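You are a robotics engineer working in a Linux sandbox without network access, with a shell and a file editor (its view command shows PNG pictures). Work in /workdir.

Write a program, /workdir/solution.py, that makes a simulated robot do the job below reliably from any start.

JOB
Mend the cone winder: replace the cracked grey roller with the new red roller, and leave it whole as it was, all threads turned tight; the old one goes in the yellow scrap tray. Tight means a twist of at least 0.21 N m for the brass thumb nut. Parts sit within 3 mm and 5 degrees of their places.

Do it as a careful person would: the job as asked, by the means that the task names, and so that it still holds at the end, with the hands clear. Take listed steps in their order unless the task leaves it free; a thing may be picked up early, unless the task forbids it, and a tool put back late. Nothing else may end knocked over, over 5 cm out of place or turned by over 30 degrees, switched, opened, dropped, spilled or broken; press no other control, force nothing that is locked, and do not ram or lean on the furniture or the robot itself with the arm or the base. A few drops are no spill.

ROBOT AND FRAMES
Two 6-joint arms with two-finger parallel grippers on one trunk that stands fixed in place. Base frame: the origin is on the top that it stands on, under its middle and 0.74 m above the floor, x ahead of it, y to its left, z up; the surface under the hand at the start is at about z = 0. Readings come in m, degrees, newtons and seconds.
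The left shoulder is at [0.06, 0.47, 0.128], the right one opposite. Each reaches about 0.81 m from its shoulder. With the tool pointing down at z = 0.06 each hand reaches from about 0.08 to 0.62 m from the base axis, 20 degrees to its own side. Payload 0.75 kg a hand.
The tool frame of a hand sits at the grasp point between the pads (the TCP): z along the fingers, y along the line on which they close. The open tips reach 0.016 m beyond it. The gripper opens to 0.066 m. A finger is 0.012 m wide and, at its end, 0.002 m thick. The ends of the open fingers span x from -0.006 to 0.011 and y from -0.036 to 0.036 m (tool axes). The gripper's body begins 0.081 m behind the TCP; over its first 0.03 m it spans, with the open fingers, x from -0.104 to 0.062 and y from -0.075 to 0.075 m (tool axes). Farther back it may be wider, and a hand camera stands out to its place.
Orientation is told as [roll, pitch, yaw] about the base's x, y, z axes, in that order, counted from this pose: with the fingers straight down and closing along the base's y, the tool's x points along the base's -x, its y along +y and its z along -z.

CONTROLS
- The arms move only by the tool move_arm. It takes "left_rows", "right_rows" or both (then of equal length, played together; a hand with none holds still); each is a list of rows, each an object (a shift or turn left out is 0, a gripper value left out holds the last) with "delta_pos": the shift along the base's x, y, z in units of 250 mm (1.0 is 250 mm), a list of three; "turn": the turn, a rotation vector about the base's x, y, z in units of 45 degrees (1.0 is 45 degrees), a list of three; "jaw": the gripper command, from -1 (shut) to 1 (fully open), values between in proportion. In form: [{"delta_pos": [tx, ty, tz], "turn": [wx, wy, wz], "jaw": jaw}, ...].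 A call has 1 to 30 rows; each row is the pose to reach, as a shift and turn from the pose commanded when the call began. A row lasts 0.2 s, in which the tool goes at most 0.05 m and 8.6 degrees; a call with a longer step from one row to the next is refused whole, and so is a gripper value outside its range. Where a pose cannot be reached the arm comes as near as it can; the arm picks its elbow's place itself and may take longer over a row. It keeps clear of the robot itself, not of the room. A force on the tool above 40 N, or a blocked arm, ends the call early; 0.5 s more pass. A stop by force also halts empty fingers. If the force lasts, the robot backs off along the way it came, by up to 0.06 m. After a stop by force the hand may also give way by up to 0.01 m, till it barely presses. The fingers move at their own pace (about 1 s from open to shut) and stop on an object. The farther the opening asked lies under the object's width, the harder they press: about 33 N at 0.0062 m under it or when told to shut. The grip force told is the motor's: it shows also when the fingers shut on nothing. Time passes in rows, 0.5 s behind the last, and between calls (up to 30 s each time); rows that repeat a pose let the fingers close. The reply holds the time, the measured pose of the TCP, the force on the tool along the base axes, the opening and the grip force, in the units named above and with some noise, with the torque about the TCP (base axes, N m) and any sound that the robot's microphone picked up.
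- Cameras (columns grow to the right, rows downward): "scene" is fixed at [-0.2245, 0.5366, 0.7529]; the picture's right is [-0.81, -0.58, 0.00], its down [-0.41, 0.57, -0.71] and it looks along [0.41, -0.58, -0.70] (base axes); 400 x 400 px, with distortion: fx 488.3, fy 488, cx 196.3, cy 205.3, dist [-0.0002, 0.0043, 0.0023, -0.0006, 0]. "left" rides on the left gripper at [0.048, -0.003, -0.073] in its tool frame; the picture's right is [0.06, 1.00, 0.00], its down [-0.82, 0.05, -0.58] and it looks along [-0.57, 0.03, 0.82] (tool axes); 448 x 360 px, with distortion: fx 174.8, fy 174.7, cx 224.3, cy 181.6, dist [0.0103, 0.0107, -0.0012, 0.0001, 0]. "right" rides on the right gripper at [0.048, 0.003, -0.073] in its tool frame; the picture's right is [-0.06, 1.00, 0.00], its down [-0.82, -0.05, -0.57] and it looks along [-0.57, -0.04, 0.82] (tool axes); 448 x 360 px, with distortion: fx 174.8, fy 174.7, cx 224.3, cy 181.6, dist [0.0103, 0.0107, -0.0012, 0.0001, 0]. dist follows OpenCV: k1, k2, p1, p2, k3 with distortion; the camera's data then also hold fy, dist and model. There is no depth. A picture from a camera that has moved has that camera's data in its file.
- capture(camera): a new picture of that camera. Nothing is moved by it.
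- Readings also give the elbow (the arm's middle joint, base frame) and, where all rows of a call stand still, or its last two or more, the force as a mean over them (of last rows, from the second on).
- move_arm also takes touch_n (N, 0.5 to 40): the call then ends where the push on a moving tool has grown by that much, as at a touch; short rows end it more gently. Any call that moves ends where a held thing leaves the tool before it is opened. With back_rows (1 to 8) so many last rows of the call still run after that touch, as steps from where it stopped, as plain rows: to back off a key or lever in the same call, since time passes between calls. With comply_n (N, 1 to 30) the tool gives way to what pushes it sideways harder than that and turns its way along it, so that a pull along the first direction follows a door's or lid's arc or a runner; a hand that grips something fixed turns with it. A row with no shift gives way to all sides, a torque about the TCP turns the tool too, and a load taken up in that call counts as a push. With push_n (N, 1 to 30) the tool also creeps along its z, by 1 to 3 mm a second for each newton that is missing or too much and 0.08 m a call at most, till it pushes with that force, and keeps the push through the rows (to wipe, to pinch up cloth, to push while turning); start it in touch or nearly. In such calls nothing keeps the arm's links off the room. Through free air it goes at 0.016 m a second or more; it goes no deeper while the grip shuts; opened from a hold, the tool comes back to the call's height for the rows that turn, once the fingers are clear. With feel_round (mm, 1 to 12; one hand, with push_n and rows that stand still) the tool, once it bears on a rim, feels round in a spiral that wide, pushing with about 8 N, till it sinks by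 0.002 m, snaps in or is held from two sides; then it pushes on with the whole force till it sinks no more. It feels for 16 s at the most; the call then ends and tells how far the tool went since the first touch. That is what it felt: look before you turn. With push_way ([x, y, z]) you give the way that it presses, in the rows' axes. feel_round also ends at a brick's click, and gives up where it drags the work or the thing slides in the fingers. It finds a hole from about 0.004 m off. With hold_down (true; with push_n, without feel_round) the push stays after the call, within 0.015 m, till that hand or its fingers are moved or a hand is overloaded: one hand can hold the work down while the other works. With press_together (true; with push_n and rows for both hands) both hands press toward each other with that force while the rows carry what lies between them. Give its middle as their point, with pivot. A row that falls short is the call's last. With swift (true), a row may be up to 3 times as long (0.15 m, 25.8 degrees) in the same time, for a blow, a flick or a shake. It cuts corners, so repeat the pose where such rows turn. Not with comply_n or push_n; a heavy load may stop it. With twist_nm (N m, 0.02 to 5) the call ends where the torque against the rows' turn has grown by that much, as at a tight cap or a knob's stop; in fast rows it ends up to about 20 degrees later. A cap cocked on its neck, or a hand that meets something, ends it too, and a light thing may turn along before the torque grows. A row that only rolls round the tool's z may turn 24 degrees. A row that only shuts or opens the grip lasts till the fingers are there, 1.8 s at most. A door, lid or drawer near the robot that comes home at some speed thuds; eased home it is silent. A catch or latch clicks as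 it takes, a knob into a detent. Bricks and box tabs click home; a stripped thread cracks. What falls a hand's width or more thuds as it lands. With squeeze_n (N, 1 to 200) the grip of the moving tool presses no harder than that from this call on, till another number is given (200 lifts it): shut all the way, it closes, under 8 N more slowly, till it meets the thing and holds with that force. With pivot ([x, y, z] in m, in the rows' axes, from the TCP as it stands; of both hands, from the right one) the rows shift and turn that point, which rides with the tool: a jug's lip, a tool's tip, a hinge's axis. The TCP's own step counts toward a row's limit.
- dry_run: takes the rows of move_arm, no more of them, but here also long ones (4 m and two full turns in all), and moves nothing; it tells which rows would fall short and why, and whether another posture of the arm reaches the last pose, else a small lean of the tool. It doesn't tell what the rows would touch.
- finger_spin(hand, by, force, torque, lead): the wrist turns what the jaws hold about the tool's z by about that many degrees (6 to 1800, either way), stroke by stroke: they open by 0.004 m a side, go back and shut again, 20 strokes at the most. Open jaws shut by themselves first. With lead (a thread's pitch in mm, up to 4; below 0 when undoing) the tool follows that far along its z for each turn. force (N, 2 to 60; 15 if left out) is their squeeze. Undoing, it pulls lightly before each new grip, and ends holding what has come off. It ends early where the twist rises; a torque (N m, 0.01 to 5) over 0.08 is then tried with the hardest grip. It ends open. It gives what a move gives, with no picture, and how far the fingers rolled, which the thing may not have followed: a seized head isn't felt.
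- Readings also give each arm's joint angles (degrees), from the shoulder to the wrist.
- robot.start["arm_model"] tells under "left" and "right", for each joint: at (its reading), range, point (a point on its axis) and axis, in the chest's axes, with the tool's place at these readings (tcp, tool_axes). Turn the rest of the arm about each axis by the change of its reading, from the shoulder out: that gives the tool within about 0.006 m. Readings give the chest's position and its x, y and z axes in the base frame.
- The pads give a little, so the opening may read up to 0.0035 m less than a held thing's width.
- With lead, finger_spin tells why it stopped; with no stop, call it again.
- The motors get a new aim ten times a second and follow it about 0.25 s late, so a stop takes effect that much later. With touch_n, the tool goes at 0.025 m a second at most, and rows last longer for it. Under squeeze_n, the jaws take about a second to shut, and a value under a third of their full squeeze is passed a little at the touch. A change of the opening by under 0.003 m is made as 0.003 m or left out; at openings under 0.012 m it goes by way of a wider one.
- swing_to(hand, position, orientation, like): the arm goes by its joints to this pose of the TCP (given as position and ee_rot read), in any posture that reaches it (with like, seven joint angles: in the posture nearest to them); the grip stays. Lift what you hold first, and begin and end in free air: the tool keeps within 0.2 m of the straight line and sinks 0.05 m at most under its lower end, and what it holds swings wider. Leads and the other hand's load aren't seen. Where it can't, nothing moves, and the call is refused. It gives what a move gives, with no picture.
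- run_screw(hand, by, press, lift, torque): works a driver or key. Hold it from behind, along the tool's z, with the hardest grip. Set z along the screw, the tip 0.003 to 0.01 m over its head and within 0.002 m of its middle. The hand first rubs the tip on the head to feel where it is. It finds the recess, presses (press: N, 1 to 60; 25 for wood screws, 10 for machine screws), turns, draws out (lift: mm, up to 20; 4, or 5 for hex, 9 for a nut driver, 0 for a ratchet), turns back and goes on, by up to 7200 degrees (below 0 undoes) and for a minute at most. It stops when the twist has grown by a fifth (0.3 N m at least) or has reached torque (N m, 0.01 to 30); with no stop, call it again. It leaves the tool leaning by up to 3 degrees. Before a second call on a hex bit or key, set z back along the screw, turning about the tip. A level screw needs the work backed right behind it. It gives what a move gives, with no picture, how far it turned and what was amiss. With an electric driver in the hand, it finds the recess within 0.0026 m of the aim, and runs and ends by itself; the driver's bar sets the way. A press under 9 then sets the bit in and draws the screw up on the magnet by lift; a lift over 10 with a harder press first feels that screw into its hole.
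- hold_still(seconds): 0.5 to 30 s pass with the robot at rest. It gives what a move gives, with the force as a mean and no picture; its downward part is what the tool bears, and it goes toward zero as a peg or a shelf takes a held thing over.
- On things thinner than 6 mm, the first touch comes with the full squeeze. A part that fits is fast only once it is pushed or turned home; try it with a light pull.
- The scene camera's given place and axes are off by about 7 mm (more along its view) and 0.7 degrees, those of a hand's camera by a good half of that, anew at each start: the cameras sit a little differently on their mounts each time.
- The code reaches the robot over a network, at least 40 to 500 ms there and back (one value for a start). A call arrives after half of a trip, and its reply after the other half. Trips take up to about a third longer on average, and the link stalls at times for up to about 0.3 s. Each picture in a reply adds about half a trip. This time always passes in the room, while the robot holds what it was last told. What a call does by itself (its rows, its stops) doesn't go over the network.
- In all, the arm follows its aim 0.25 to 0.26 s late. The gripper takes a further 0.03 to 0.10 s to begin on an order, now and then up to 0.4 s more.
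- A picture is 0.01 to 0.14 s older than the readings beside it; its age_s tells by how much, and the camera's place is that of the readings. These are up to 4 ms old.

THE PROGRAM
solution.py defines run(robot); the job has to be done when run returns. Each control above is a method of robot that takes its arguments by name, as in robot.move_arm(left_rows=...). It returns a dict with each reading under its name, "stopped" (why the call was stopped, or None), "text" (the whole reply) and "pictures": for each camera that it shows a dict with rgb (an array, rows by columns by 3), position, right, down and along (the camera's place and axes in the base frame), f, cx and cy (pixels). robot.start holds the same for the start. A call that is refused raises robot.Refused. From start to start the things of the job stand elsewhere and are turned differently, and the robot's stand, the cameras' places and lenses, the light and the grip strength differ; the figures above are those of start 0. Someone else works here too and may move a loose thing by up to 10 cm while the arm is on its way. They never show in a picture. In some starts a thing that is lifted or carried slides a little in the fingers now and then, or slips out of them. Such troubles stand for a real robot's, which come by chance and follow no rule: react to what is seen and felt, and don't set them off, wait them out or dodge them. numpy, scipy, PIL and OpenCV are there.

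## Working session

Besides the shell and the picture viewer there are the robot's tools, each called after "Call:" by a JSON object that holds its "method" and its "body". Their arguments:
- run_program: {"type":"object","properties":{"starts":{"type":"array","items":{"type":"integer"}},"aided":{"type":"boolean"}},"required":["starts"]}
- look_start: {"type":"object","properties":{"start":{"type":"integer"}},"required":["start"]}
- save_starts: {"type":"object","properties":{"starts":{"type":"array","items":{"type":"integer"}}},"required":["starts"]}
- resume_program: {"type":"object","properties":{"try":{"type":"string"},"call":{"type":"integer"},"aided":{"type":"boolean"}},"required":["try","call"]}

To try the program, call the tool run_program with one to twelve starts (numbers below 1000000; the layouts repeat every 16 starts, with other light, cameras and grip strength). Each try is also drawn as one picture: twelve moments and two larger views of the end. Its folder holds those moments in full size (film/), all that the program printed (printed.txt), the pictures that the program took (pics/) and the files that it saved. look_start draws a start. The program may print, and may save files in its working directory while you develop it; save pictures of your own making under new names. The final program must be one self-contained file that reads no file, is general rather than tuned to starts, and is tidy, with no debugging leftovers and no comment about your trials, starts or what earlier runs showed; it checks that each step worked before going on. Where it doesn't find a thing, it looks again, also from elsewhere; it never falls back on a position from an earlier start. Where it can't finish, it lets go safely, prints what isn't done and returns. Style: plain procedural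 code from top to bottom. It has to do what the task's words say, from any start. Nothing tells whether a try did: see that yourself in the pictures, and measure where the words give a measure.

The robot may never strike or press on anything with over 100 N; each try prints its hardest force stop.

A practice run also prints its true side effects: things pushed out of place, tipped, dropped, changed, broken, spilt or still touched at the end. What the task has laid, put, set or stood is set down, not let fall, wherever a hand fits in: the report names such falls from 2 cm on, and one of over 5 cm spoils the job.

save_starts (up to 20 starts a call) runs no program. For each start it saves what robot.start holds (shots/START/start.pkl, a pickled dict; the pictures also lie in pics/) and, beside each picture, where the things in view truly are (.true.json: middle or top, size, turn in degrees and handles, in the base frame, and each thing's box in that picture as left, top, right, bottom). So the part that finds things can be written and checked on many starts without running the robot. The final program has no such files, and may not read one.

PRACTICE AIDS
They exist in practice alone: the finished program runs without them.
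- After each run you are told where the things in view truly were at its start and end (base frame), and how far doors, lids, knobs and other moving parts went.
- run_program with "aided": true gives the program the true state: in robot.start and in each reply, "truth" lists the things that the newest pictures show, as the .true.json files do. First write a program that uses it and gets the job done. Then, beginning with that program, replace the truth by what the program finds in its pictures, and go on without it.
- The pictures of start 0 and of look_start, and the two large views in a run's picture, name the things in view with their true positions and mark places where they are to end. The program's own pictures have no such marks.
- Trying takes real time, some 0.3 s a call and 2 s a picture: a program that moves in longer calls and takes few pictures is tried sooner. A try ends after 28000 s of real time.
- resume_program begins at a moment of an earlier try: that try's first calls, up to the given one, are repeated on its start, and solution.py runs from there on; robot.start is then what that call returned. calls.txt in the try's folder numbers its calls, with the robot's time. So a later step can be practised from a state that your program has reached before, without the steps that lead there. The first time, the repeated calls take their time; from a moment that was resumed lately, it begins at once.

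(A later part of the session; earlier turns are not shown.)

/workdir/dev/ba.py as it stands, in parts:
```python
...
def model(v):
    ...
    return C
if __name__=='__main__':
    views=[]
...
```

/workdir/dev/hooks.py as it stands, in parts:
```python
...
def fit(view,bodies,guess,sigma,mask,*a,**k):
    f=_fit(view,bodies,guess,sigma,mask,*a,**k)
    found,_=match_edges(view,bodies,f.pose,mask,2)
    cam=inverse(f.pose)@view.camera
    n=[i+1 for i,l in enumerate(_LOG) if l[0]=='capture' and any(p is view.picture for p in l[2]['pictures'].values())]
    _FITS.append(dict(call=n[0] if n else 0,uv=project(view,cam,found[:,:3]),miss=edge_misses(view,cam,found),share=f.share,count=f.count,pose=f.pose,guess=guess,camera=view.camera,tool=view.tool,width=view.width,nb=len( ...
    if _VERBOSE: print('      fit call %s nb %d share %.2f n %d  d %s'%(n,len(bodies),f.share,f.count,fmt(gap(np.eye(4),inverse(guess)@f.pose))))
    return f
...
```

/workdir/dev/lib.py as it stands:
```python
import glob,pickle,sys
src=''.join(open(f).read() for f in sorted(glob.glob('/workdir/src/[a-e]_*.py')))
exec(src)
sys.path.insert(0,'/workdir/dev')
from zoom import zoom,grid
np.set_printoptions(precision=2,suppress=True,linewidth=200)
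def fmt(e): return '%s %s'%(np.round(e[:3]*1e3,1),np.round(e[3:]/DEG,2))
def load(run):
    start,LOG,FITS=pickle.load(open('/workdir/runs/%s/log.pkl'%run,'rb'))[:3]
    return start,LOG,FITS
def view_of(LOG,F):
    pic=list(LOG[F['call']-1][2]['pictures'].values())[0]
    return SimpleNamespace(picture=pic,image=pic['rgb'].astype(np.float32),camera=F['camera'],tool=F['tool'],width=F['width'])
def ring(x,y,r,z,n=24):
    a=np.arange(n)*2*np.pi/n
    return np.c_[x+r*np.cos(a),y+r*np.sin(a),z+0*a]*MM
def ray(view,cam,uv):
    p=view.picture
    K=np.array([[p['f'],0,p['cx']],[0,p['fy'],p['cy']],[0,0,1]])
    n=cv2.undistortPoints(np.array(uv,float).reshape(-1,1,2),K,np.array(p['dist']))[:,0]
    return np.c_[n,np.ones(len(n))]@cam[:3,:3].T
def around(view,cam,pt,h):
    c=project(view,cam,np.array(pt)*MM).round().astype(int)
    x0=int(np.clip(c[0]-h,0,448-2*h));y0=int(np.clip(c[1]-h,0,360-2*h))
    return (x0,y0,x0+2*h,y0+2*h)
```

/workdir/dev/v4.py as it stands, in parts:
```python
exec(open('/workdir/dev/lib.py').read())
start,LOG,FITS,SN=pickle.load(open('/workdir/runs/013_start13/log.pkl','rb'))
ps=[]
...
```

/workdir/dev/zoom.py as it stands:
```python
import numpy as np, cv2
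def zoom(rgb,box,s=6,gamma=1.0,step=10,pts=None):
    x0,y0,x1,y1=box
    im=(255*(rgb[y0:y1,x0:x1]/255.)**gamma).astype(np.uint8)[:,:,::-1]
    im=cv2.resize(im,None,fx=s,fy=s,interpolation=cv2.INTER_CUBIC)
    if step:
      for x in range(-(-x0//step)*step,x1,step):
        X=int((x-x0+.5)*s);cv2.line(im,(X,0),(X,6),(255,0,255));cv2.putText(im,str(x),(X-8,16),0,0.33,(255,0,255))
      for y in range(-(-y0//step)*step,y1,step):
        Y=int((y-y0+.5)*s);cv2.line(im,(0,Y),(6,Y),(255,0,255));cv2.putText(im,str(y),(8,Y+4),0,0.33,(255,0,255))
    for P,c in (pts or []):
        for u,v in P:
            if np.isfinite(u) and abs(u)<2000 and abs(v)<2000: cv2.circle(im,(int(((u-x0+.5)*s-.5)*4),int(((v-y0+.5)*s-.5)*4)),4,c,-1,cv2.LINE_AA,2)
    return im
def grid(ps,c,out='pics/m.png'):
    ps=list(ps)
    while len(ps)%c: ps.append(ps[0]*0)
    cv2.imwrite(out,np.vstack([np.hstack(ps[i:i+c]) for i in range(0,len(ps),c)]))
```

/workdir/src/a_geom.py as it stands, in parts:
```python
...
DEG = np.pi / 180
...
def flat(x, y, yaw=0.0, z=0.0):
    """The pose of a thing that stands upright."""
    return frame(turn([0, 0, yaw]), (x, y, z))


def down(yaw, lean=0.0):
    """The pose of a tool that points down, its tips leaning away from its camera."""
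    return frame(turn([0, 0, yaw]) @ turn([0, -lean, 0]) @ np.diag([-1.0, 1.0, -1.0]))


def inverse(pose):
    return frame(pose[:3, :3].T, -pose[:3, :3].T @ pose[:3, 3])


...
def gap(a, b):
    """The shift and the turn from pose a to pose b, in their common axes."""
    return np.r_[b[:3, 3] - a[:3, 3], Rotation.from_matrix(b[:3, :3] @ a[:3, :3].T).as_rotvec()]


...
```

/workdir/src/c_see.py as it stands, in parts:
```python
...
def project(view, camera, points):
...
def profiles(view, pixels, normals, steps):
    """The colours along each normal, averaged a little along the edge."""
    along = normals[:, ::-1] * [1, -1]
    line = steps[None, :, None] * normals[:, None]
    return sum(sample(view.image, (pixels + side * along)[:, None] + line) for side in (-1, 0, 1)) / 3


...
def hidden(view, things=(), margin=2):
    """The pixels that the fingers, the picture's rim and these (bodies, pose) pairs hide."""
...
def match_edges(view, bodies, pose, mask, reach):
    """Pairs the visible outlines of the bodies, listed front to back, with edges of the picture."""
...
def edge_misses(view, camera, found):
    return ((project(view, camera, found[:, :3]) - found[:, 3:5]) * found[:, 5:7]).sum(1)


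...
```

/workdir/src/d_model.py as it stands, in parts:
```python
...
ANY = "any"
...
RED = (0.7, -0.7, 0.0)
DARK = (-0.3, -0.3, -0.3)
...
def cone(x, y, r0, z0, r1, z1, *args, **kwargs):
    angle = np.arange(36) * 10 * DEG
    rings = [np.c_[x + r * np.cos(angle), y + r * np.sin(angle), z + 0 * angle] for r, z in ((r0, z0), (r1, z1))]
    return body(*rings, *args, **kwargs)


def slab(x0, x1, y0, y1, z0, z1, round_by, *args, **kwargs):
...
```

View /workdir/pics/m.png

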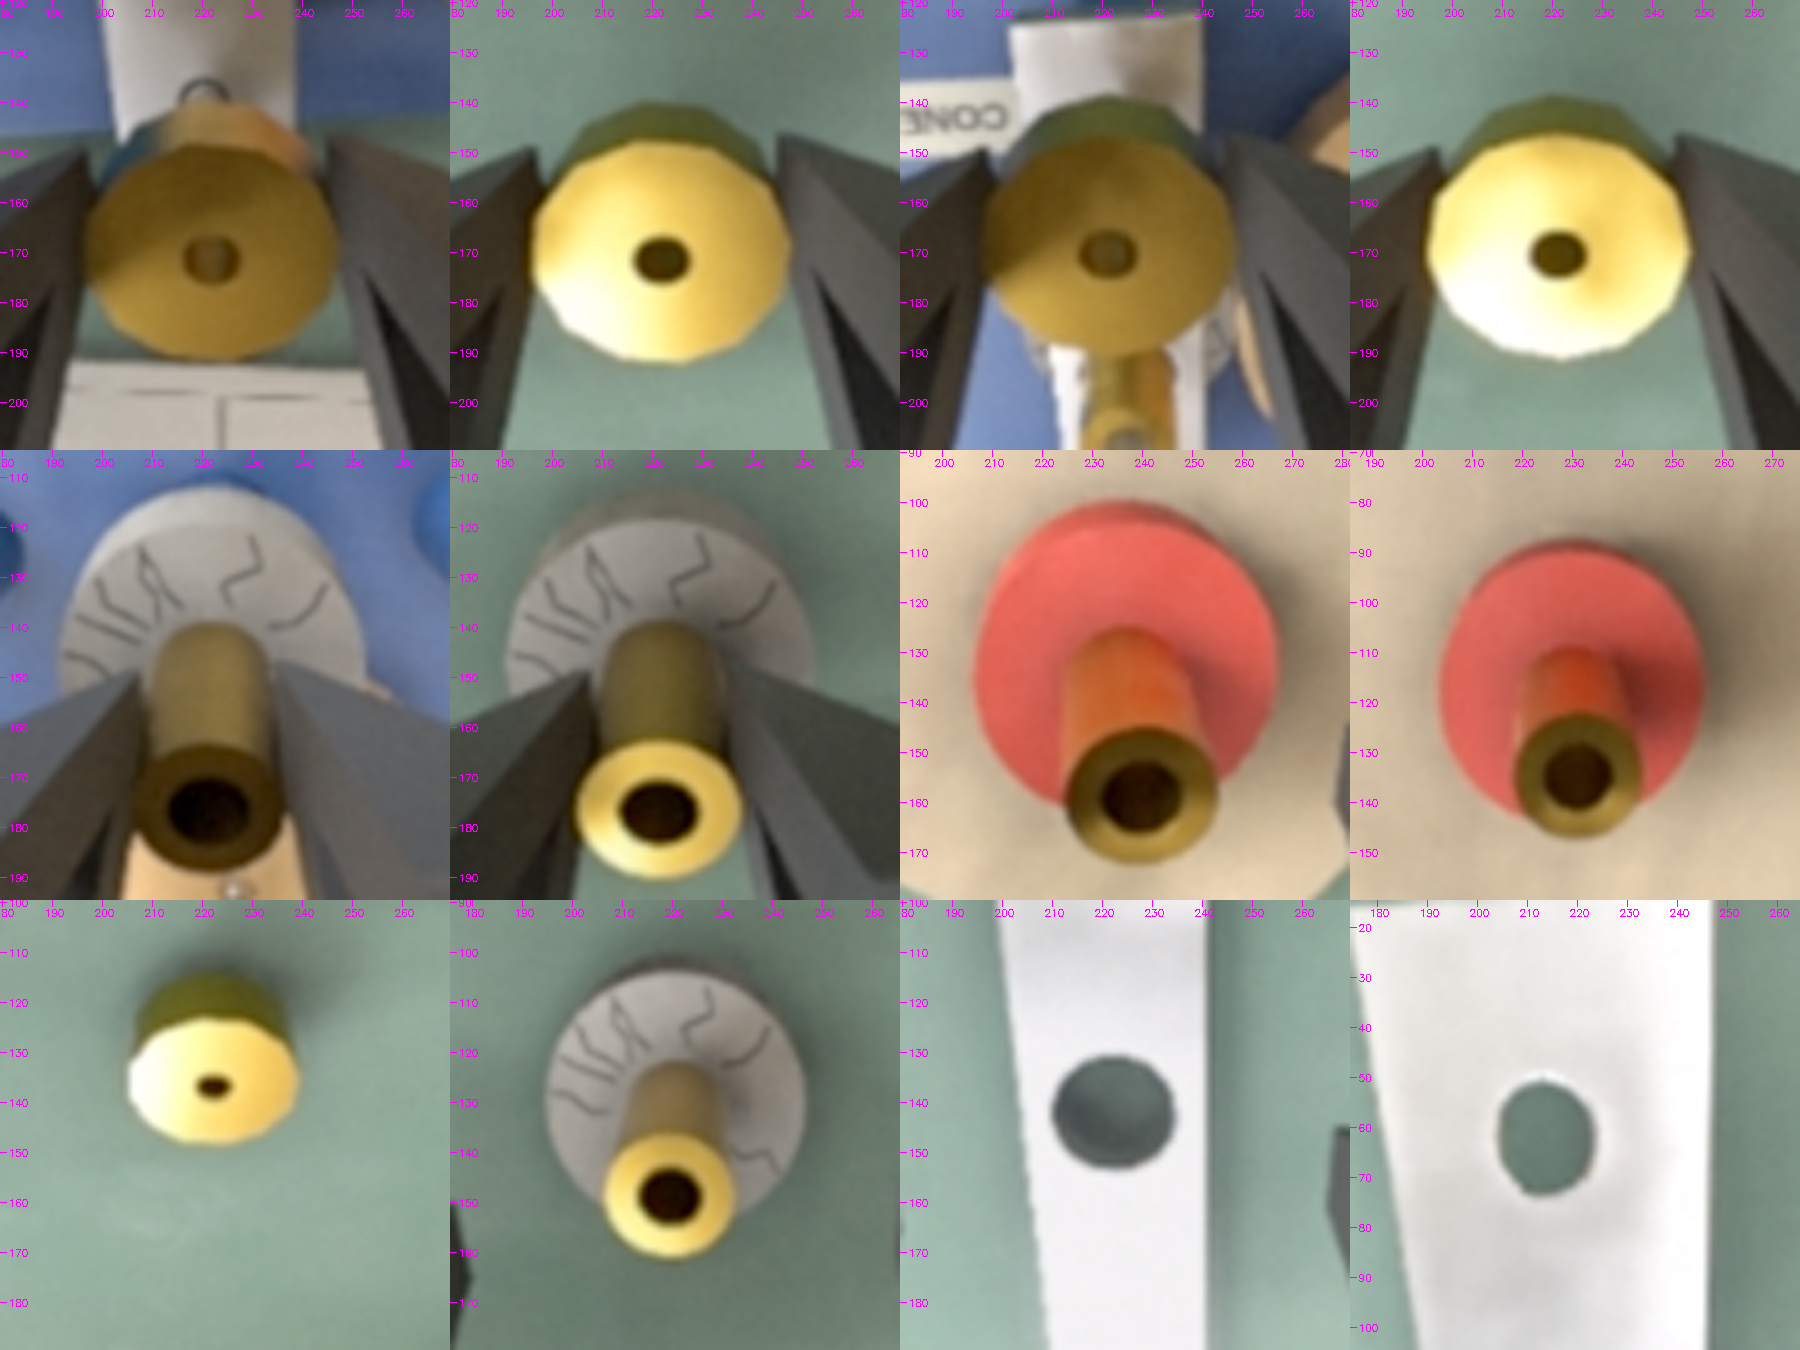

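```bash
cd /workdir && cat > dev/sh1.py <<'E'
exec(open('/workdir/dev/lib.py').read())
start,LOG,FITS,SN=pickle.load(open('/workdir/runs/013_start13/log.pkl','rb'))
def disc(x,y,r,z,tone,**k): return cone(x,y,r,z-0.02,r,z,tone,"t",hides=False,**k)
def roller(p,tone): return [disc(0,0,p[0],48,DARK),disc(0,0,p[1],48,ANY),cone(0,0,p[1],p[2],p[1],48,ANY,"bs"),disc(0,0,20,p[2],tone),cone(0,0,20,0,20,p[2],tone,"b")]
def nut(p,tone): return [disc(0,0,p[0],15,DARK),disc(0,0,p[1],15,ANY),cone(0,0,p[2],0,p[2],15,ANY,"b")]
def bar(p,tone): return [disc(0,0,p[0],8,ANY),disc(0,47,p[1],8,ANY),disc(0,-47,p[1],8,ANY),slab(-p[2],p[2],-p[3],p[3],0,8,0.1,ANY)]
def study(model,p0,cases,out,h=45,sig=[4e-3,4e-3,2e-3,1*DEG,1*DEG,5*DEG]):
    ps=[]
    for i,guess,tone in cases:
        v=SN[i][1];mask=hidden(v,margin=1)
        f=fit(v,model(p0,tone),guess,sig,mask,(8,5,3,2))
        # 1-D scans of each parameter
        best=[]
        for k in range(len(p0)):
            sc=[]
            ds=np.arange(-1.2,1.21,0.1) if not(model is roller and k==2) else np.arange(-5,5.1,.4)
            for d in ds:
                p=np.array(p0,float);p[k]+=d
                g=fit(v,model(p,tone),guess,sig,mask,(2,),f.pose)
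                found,n=match_edges(v,model(p,tone),g.pose,mask,2)
                m=edge_misses(v,inverse(g.pose)@v.camera,found);sc.append(np.log(1+(m/.4)**2).mean())
            best.append(p0[k]+ds[np.argmin(sc)])
        print(i,SN[i][0],'%.2f %d'%(f.share,f.count),fmt(gap(guess,f.pose)),'in hand',np.round((inverse(v.tool)@f.pose)[:3,3]*1e3,1),np.round(best,2))
        found,n=match_edges(v,model(p0,tone),f.pose,mask,2);cam=inverse(f.pose)@v.camera
        ps.append(zoom(v.picture['rgb'],around(v,cam,(0,0,10),h),s=int(225/h),gamma=.8,step=0,pts=[(project(v,cam,found[:,:3]),(255,0,255))]))
    grid(ps,4,out)
def held(i,dz,yaw=0): t=SN[i][1].tool; return t@down(0)@flat(0,0,yaw,-dz)
if __name__=='__main__':
  G=flat(0.41,-0.42);R=flat(0.157,-0.343,0,0.006)
  study(roller,[4.3,8,14],[(i,held(i,.046),ANY) for i in(28,29,30)]+[(i,G,ANY) for i in(31,32,33,34,35)]+[(i,R,RED) for i in(37,38,39,40)],'pics/m1.png')
  study(nut,[3.25,13.7,13.7],[(i,held(i,.021),ANY) for i in(0,1,2,3,9,10,11,12)]+[(i,flat(.30,-.39),ANY) for i in(4,5,6,7,8)]+[(i,flat(.42,-.56),ANY) for i in(13,14,15)],'pics/m2.png',32)
  study(bar,[8.8,3.8,13,61],[(i,held(i,.017,np.pi/2),ANY) for i in(18,19,20,21)]+[(i,flat(.25,-.60,np.pi/2),ANY) for i in(22,23,24,25)],'pics/m3.png',110)
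E
time python3 dev/sh1.py
```

```text
28 roller held above 0.78 58 [ 0.3 -0.5 -0.7] [ 0.5  -0.43  0.35] in hand [ 0.5 -0.3 46.8] [ 4.2  7.4 17. ]
29 roller held above 0.75 56 [ 0.4 -0.9 -0.7] [-0.15 -0.61 -0.22] in hand [ 0.9 -0.4 46.7] [ 4.3  7.6 16.2]
30 grey roller held low 0.74 55 [-0.8 -0.3  0.1] [-0.33 -0.45  0.77] in hand [ 0.8 -0.3 45.9] [ 4.   7.5 16.2]
31 grey roller placed 0.53 65 [-0.1 -0.3  0.1] [ 0.12 -1.63 -1.74] in hand [-1.3 -0.3 43. ] [ 4.   7.5 14.6]
32 grey roller table 0.60 59 [-0.5 -0.2 -0.2] [ 0.06 -1.41 -0.5 ] in hand [ 0.9 -1.5 76. ] [ 3.9  8.1 13.8]
33 grey roller table 0.73 63 [-1.5  0.7 -0.1] [ 1.03 -1.04 -0.44] in hand [ 1.8  2.2 99.1] [ 4.1  7.7 15.8]
34 grey roller table 0.62 57 [-3.4 -0.2  0.8] [ 0.16 -0.19 -0.98] in hand [18.2  1.6 99.1] [ 3.8  7.2 16.6]
35 grey roller table 0.95 69 [-1.6 -0.6  0.6] [-0.89 -0.63  0.1 ] in hand [-19.8  -2.3 125.6] [ 4.   7.8 15.8]
37 red 0.81 69 [0.8 4.  0.5] [ 0.14 -0.4  -0.26] in hand [ 11.3   5.2 116.5] [ 3.9  7.9 15.8]
38 red 0.82 85 [0.9 4.  0.7] [ 0.44 -0.53 -0.36] in hand [11.5  6.1 75. ] [ 4.1  7.7 15.8]
39 red 0.94 96 [0.6 3.2 0.8] [0.76 0.11 0.22] in hand [ 5.4 12.3 72.9] [ 4.2  7.7 16.2]
40 red 0.91 109 [0.9 3.5 1.2] [ 0.97 -0.11  0.15] in hand [ 6.6  9.9 51.9] [ 4.1  7.7 15.4]
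0 far nut held on 0.86 42 [ 3.2 -0.2 -3.1] [-0.02 -0.16 -0.68] in hand [-3.2 -0.1 24.1] [ 2.75 14.5  12.5 ]
1 far nut held above 0.53 25 [ 2.4  0.2 -0.9] [ 0.   -0.16  0.57] in hand [-2.4  0.2 21.9] [ 2.95 13.   12.5 ]
2 far nut held above 0.94 45 [ 3.1 -0.1 -3.1] [-0.01 -0.16 -0.41] in hand [-3.1 -0.1 24.1] [ 2.95 14.   13.2 ]
3 far nut held low 0.85 41 [ 3.2 -0.1 -2.7] [-0.04 -0.09 -0.27] in hand [-3.1 -0.1 23.7] [ 2.45 14.6  12.5 ]
9 near nut held on 0.87 40 [ 2.2 -0.4 -3.2] [-0.07 -0.21  0.02] in hand [-2.2 -0.4 24.2] [ 2.95 14.   13.6 ]
10 near nut held above 0.87 41 [ 2.5 -0.5 -3.2] [-0.05 -0.18  0.38] in hand [-2.5 -0.5 24.2] [ 2.95 13.9  13.7 ]
11 near nut held above 0.91 43 [ 2.5 -0.4 -3.3] [-0.   -0.15  0.35] in hand [-2.5 -0.4 24.2] [ 2.95 14.   12.5 ]
12 near nut held low 0.85 40 [ 2.2 -0.4 -2.4] [-0.09 -0.09 -0.05] in hand [-2.2 -0.4 23.4] [ 2.45 14.7  13.1 ]
4 far nut placed 0.74 46 [ 2.8  0.7 -1.6] [-0.08 -0.05 -0.31] in hand [-3.7 -0.3 20.9] [ 2.55 14.9  12.5 ]
5 far nut table 0.65 34 [ 1.9  0.8 -1.1] [-0.02 -0.26 -0.11] in hand [-0.7  0.5 52.9] [ 2.55 14.6  13.5 ]
6 far nut table 0.74 34 [ 0.5  1.8 -1.5] [ 0.28 -0.21 -0.24] in hand [-0.7  1.  74.4] [ 2.65 14.   12.9 ]
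7 far nut table 0.64 25 [ 4.6 -0.  -2.3] [0.03 0.24 0.76] in hand [ 0.4 -0.7 82.2] [ 2.35 12.6  12.5 ]
8 far nut table 0.77 30 [ 0.9  1.  -0.7] [-0.28 -0.16  0.19] in hand [-16.4  -0.5 101.3] [ 2.65 13.9  12.5 ]
13 near nut placed 0.68 43 [ 1.8 -0.5 -1.8] [-0.09 -0.1   0.79] in hand [-3.  -0.6 20.6] [ 2.35 14.9  12.5 ]
14 near nut table 0.69 36 [ 0.6  0.1 -1.1] [-0.04 -0.27  0.19] in hand [ 0.1 -0.5 53.2] [ 2.45 14.7  13.1 ]
15 near nut table 0.74 35 [-0.1  0.5 -1.7] [ 0.23 -0.26 -0.51] in hand [-0.3 -0.8 74.1] [ 2.75 14.1  12.6 ]
18 bar held on 0.77 175 [-0.8 -0.1 -0.8] [ 0.02 -0.67 -0.4 ] in hand [ 0.8 -0.1 17.8] [ 8.2  4.1 13.1 60.5]
19 bar held above 0.77 175 [-0.8 -0.2 -0.7] [-0.   -0.62 -0.42] in hand [ 0.8 -0.2 17.7] [ 8.5  4.  13.  61. ]
20 bar held above 0.85 193 [-0.8 -0.2 -0.8] [ 0.01 -0.67 -0.44] in hand [ 0.8 -0.2 17.8] [ 8.6  4.  13.1 61. ]
21 bar held low 0.88 200 [-0.7 -0.1 -0.4] [ 0.13 -1.45 -0.38] in hand [ 0.7 -0.1 17.4] [ 8.8  3.9 13.  61.1]
22 bar placed 0.99 272 [-1.6 -0.1 -1.1] [ 0.34 -0.85 -0.38] in hand [ 0.7 -0.  17.2] [ 8.9  3.7 13.  61.2]
23 bar table 0.98 212 [-1.6  0.3 -1.8] [ 0.13 -1.01 -0.41] in hand [ 1.3  0.1 50.4] [ 8.9  3.6 12.9 61.4]
24 bar table 0.72 129 [-2.   0.5 -1.9] [ 0.66 -0.52 -0.23] in hand [ 1.1  0.3 71.7] [ 8.9  3.6 12.4 62.2]
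25 bar table 0.82 128 [ 2.2  0.5 -1.2] [ 0.07  0.65 -0.42] in hand [ 1.4  1.3 77.5] [ 7.6  4.7 13.8 60.5]
real	0m20.223s
user	0m20.233s
sys	0m0.136s
```

View /workdir/pics/m1.png

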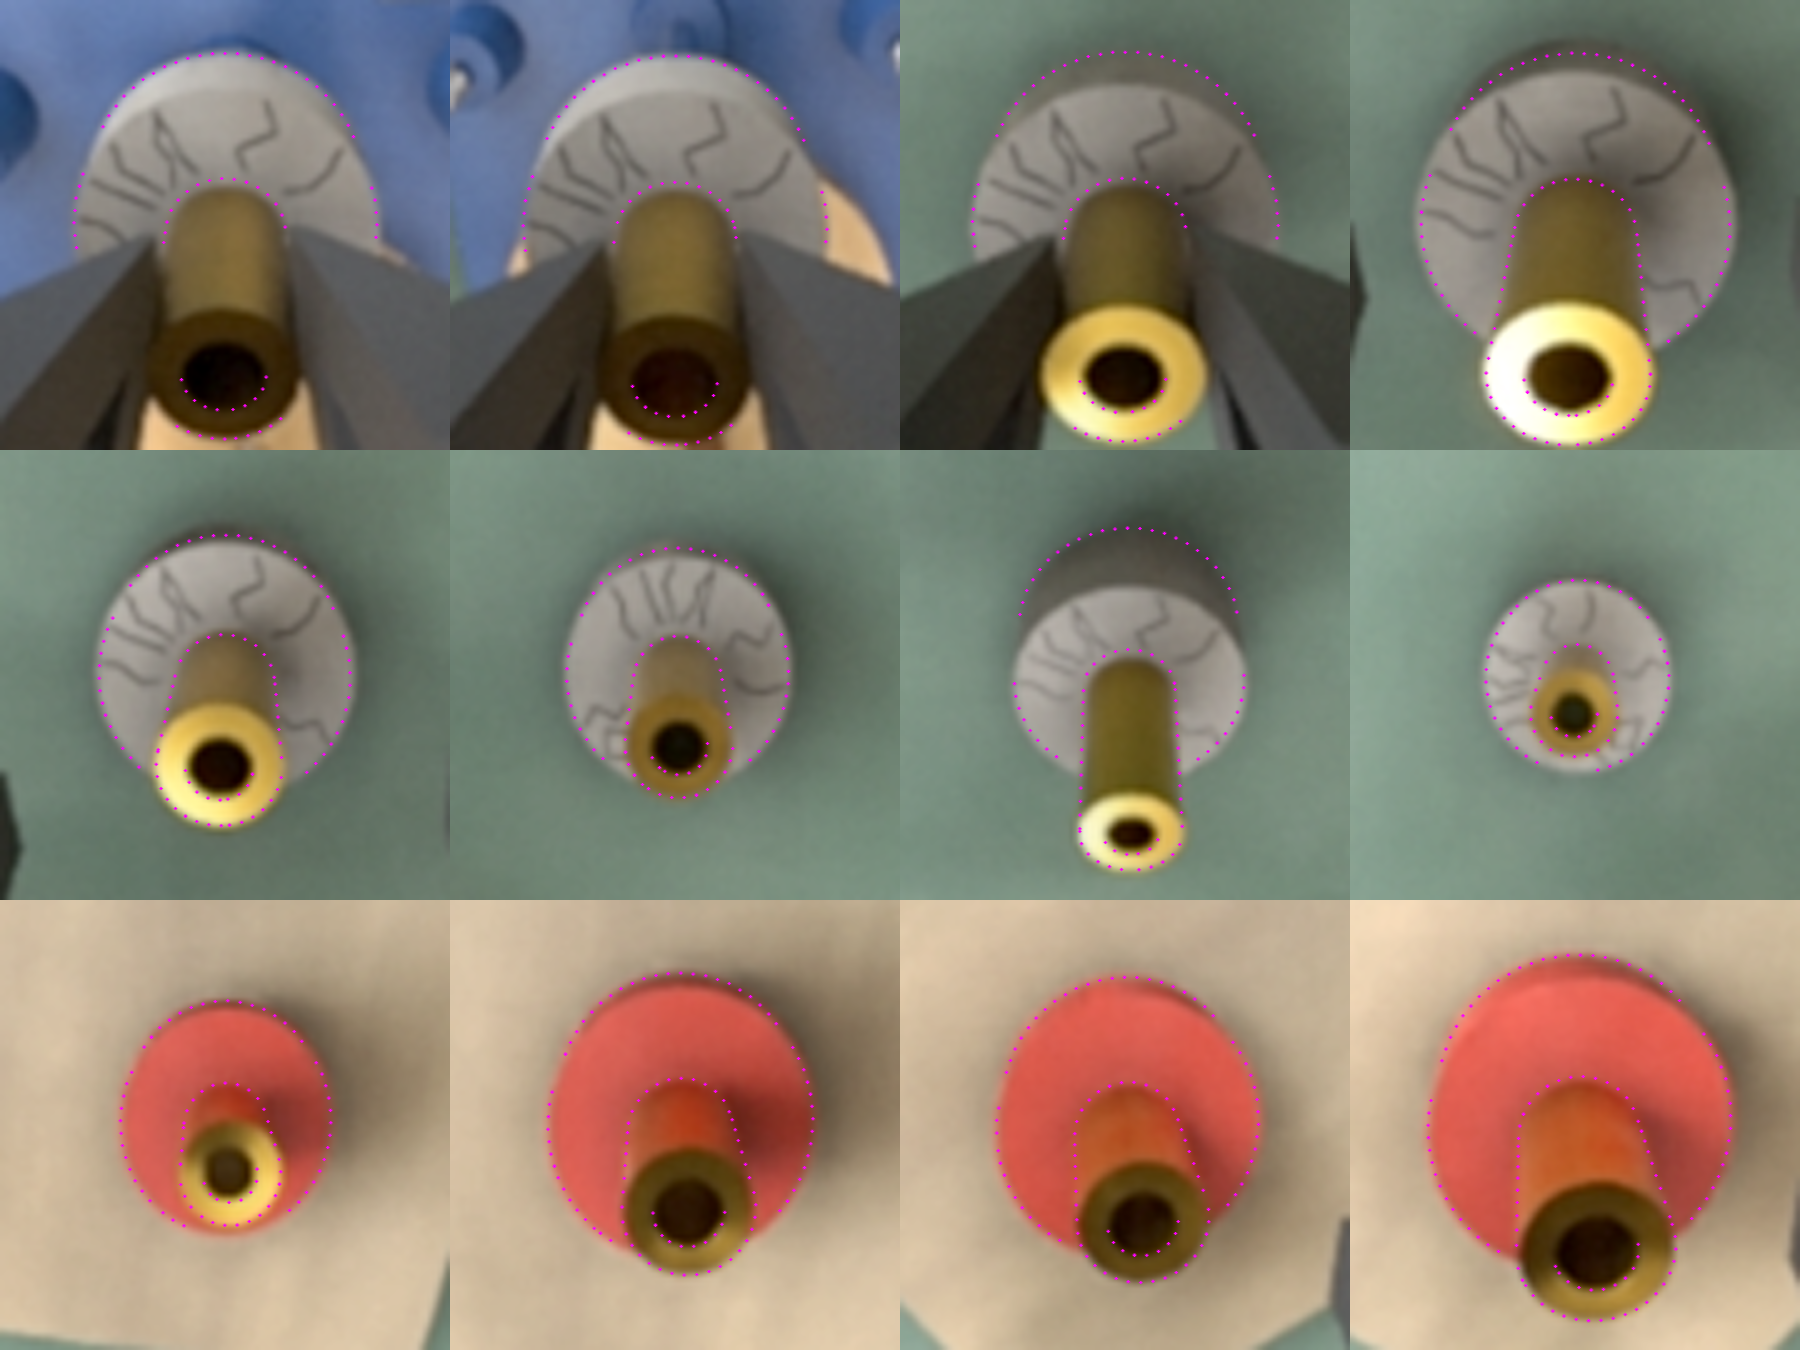

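```bash
cd /workdir && cat > dev/sh2.py <<'E'
exec(open('/workdir/dev/lib.py').read())
start,LOG,FITS,SN=pickle.load(open('/workdir/runs/013_start13/log.pkl','rb'))
GAM=1
def find_edges(view, pixels, normals, tone, reach):
    steps = np.arange(-reach - 3, reach + 3.01, 0.5)
    slope = 2 * gaussian_filter1d(np.log(profiles(view, pixels, normals, steps) + 12), 1.6, axis=1, order=1, mode="nearest")
    if tone == ANY: slope = np.linalg.norm(slope - 0.6 * slope.mean(2, keepdims=True), axis=2)
    else: slope = -slope @ np.array(tone)
    best = np.argmax(slope * np.exp(-0.5 * (steps / (1.2 * reach)) ** 2) * (np.abs(steps) <= reach), axis=1)
    offset, strength = steps[best], slope[np.arange(len(best)), best]
    for _ in range(2):
        colours = profiles(view, pixels + offset[:, None] * normals, normals, np.arange(-2.5, 2.51, 0.5))**GAM
        outer = colours[:, -2:].mean(1)
        contrast = colours[:, :2].mean(1) - outer
        cover = ((colours[:, 2:-2] - outer[:, None]) * contrast[:, None]).sum((1, 2))
        offset = offset + np.clip(0.5 * cover / ((contrast ** 2).sum(1) + 1e-6) - 1.75, -0.6, 0.6)
    return offset, strength
def disc(x,y,r,z,tone,**k): return cone(x,y,r,z-0.02,r,z,tone,"tb",hides=False,**k)
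def roller(tone): return [disc(0,0,4.3,48,DARK),disc(0,0,8,48,ANY),cone(0,0,8,16,8,48,ANY,"bs"),cone(0,0,20,0,20,16,tone)]
def nut(tone): return [disc(0,0,3.25,15,DARK),disc(0,0,13.7,15,ANY),cone(0,0,13.7,0,13.7,15,ANY,"b")]
def bar(tone): return [disc(0,0,8.8,8,ANY),disc(0,47,3.8,8,ANY),disc(0,-47,3.8,8,ANY),slab(-13,13,-61,61,0,8,0.1,ANY)]
def study(model,cases,out,h=45,sig=[4e-3,4e-3,4e-3,1*DEG,1*DEG,5*DEG]):
    global GAM
    ps=[]
    for i,guess,tone in cases:
        v=SN[i][1];mask=hidden(v,margin=1);line='%2d %-20s'%(i,SN[i][0])
        for GAM in (1,2.2):
            B=model(tone)
            f=fit(v,B,guess,sig,mask,(8,5,3,2,2))
            cam=inverse(f.pose)@v.camera;med=[]
            for k in range(len(B)):
                Bk=[SimpleNamespace(**{**vars(b),'tone':b.tone if j==k else None}) for j,b in enumerate(B)]
                found,n=match_edges(v,Bk,f.pose,mask,2)
                med.append(-np.median(edge_misses(v,cam,found)) if len(found) else 9)
            line+=' | %.2f %3d hand %s grow %s'%(f.share,f.count,np.round((inverse(v.tool)@f.pose)[:3,3]*1e3,1),np.round(med,2))
        print(line)
        found,n=match_edges(v,B,f.pose,mask,2)
        ps.append(zoom(v.picture['rgb'],around(v,cam,(0,0,10),h),s=int(225/h),gamma=.8,step=0,pts=[(project(v,cam,found[:,:3]),(255,0,255))]))
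    grid(ps,4,out)
def held(i,dz,yaw=0): t=SN[i][1].tool; return t@down(0)@flat(0,0,yaw,-dz)
G=flat(0.41,-0.42);R=flat(0.157,-0.339,0,0.006)
study(roller,[(i,held(i,.046),ANY) for i in(28,29,30)]+[(i,G,ANY) for i in(31,32,33,34,35)]+[(i,R,RED) for i in(37,38,39,40)],'pics/m1.png')
study(nut,[(i,held(i,.021),ANY) for i in(0,1,2,3,9,10,11,12)]+[(i,flat(.30,-.39),ANY) for i in(4,5,6,7,8)]+[(i,flat(.42,-.56),ANY) for i in(13,14,15)],'pics/m2.png',32)
study(bar,[(i,held(i,.017,np.pi/2),ANY) for i in(18,19,20,21)]+[(i,flat(.25,-.60,np.pi/2),ANY) for i in(22,23,24,25)],'pics/m3.png',110)
E
time python3 dev/sh2.py
```

```text
28 roller held above    | 0.96  91 hand [ 0.3 -0.4 47.7] grow [-0.22 -0.04 -0.22  0.06] | 0.94  93 hand [ 0.3 -0.3 46.9] grow [ 0.12  0.03  0.17 -0.03]
29 roller held above    | 0.93  89 hand [ 0.7 -0.5 47.4] grow [-0.04 -0.13 -0.23  0.07] | 0.94  94 hand [ 0.8 -0.5 46.6] grow [ 0.05 -0.01  0.08 -0.02]
30 grey roller held low | 0.86  85 hand [ 0.8 -0.3 46.5] grow [-0.55  0.12 -0.12 -0.01] | 0.90  90 hand [ 0.7 -0.3 46.9] grow [ 0.01 -0.07  0.14 -0.04]
31 grey roller placed   | 0.80 130 hand [ 1.2  0.  41.9] grow [-0.6   0.14 -0.74  0.01] | 0.86 137 hand [ 1.2  0.  42.3] grow [-0.07  0.02 -0.56  0.05]
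32 grey roller table    | 0.79  99 hand [ 2.2 -1.2 75.4] grow [-0.51  0.15 -0.39 -0.16] | 0.76  94 hand [ 2.  -1.3 76.2] grow [ 0.04  0.01 -0.21 -0.15]
33 grey roller table    | 0.81  88 hand [  2.    2.2 100.1] grow [-0.37 -0.1  -0.45  0.13] | 0.79  85 hand [ 2.3  2.3 99.3] grow [ 0.04  0.09 -0.35 -0.04]
34 grey roller table    | 0.85 100 hand [18.3  1.7 99.5] grow [-0.54  0.13 -0.54  0.06] | 0.87 104 hand [18.5  1.7 99.5] grow [-0.05 -0.03 -0.23  0.06]
35 grey roller table    | 0.96  87 hand [-20.   -2.2 126.7] grow [-0.46 -0.03 -0.47  0.1 ] | 0.97  88 hand [-19.9  -2.3 126.6] grow [-0.04  0.13 -0.08 -0.  ]
37 red                  | 0.91  96 hand [ 11.3   5.2 118. ] grow [-0.42  0.13 -0.55  0.  ] | 0.86  90 hand [ 10.8   5.2 118.3] grow [-0.02  0.02 -0.29  0.02]
38 red                  | 0.89 117 hand [11.5  6.1 76.7] grow [-0.13 -0.04 -0.57  0.04] | 0.82 108 hand [11.3  6.  76. ] grow [ 0.04  0.08 -0.65 -0.04]
39 red                  | 0.96 123 hand [ 5.3 12.3 74.6] grow [-0.28 -0.06 -0.18  0.07] | 0.88 115 hand [ 5.3 12.1 73.9] grow [-0.04  0.05 -0.17  0.  ]
40 red                  | 0.95 142 hand [ 6.5  9.9 53.5] grow [-0.24 -0.04  0.05  0.03] | 0.93 141 hand [ 6.7  9.8 52.7] grow [-0.01  0.04  0.14 -0.04]
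 0 far nut held on      | 0.71  51 hand [-2.2  0.  23. ] grow [-0.28  0.17 -0.94] | 0.75  54 hand [-1.7  0.1 22.2] grow [ 0.08  0.08 -1.51]
 1 far nut held above   | 0.67  49 hand [-1.7  0.  22.1] grow [-0.09  0.24 -1.32] | 0.67  49 hand [-1.7  0.  22.1] grow [ 0.05  0.24 -1.22]
 2 far nut held above   | 0.74  54 hand [-1.9  0.  22.7] grow [-0.01  0.09 -1.  ] | 0.74  53 hand [-1.2  0.1 21.5] grow [ 0.12  0.05 -1.07]
 3 far nut held low     | 0.74  53 hand [-1.5  0.1 21.7] grow [-0.34  0.14 -1.65] | 0.78  57 hand [-2.1  0.  22.6] grow [ 0.15  0.11 -1.02]
 9 near nut held on     | 0.75  54 hand [-1.1 -0.2 22.8] grow [-0.17  0.13 -0.82] | 0.85  61 hand [-0.8 -0.1 22.1] grow [ 0.09  0.09 -0.54]
10 near nut held above  | 0.71  51 hand [-1.  -0.2 22.3] grow [-0.06  0.1  -1.45] | 0.72  52 hand [-1.1 -0.3 22.3] grow [ 0.09  0.13 -0.99]
11 near nut held above  | 0.72  52 hand [-1.3 -0.3 22.9] grow [-0.09  0.21 -1.25] | 0.75  54 hand [-1.  -0.2 22.2] grow [ 0.14  0.16 -1.06]
12 near nut held low    | 0.72  52 hand [-0.7 -0.1 21.6] grow [-0.32  0.18 -1.51] | 0.82  59 hand [-1.4 -0.3 22.5] grow [ 0.16  0.12 -0.79]
 4 far nut placed       | 0.74  73 hand [-1.5 -0.1 18.5] grow [-0.43  0.07 -1.79] | 0.81  79 hand [-2.3 -0.1 19.6] grow [ 0.09  0.1  -0.95]
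 5 far nut table        | 0.77  62 hand [ 0.6  0.6 50.9] grow [-0.53  0.08 -1.61] | 0.84  68 hand [ 0.1  0.6 52. ] grow [-0.    0.03 -1.45]
 6 far nut table        | 0.79  55 hand [ 0.   1.  73.2] grow [-0.44  0.1  -1.26] | 0.83  57 hand [-0.2  0.9 73.4] grow [ 0.05  0.07 -1.51]
 7 far nut table        | 0.67  43 hand [ 3.1 -0.6 78.2] grow [-0.63  0.1  -2.04] | 0.78  49 hand [ 2.3 -0.7 80.3] grow [-0.15  0.12 -1.07]
 8 far nut table        | 0.81  46 hand [-15.7  -0.5 100.2] grow [-0.5   0.07 -1.37] | 0.81  46 hand [-16.3  -0.6 101.6] grow [-0.03  0.01 -1.48]
13 near nut placed      | 0.78  77 hand [-0.8 -0.4 18.2] grow [-0.38  0.1  -1.75] | 0.78  76 hand [-1.6 -0.4 19.2] grow [ 0.09  0.12 -1.1 ]
14 near nut table       | 0.77  63 hand [ 1.1 -0.3 51.5] grow [-0.44  0.13 -0.97] | 0.88  71 hand [ 0.8 -0.4 52.4] grow [ 0.07  0.07 -0.82]
15 near nut table       | 0.79  55 hand [ 0.6 -0.7 72.7] grow [-0.28  0.11 -1.34] | 0.84  59 hand [ 0.5 -0.6 72.5] grow [ 0.13  0.1  -0.75]
18 bar held on          | 0.80 202 hand [ 0.9 -0.2 17.9] grow [0.17 0.81 0.09 0.06] | 0.78 196 hand [ 0.8 -0.2 18.4] grow [0.2  1.23 0.45 0.02]
19 bar held above       | 0.76 192 hand [ 0.8 -0.1 17.5] grow [-0.44  0.26 -0.46  0.03] | 0.76 193 hand [ 0.7 -0.1 17.8] grow [-0.29  0.53 -0.08 -0.06]
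20 bar held above       | 0.84 214 hand [ 0.7 -0.2 17.7] grow [-0.35  0.44 -0.46  0.02] | 0.81 204 hand [ 0.7 -0.1 17.9] grow [-0.22  0.66 -0.09 -0.02]
21 bar held low         | 0.89 227 hand [ 0.7 -0.1 17.2] grow [-0.33  0.33 -1.19  0.04] | 0.91 231 hand [ 0.6 -0.2 17.3] grow [-0.12  0.55 -1.12  0.  ]
22 bar placed           | 0.98 297 hand [ 0.6 -0.  17.1] grow [-0.24 -0.07 -0.6  -0.06] | 0.99 298 hand [ 0.6 -0.  17.3] grow [ 0.14  0.42 -0.35 -0.16]
23 bar table            | 0.96 228 hand [ 1.3  0.1 50.3] grow [-0.21 -0.27 -0.47 -0.07] | 1.00 237 hand [ 1.1  0.1 50.5] grow [ 0.12  0.15 -0.34 -0.2 ]
24 bar table            | 0.71 144 hand [ 1.1  0.3 71.6] grow [-0.14 -0.59 -0.34 -0.3 ] | 0.69 139 hand [ 1.1  0.  71.6] grow [ 0.18  0.08 -0.08 -0.29]
25 bar table            | 0.75 133 hand [ 1.4  1.3 78. ] grow [-0.82 -0.77 -0.78  0.15] | 0.78 138 hand [ 1.2  1.2 78.8] grow [-0.51  0.26 -0.47  0.12]
real	0m2.184s
user	0m2.276s
sys	0m0.111s
```

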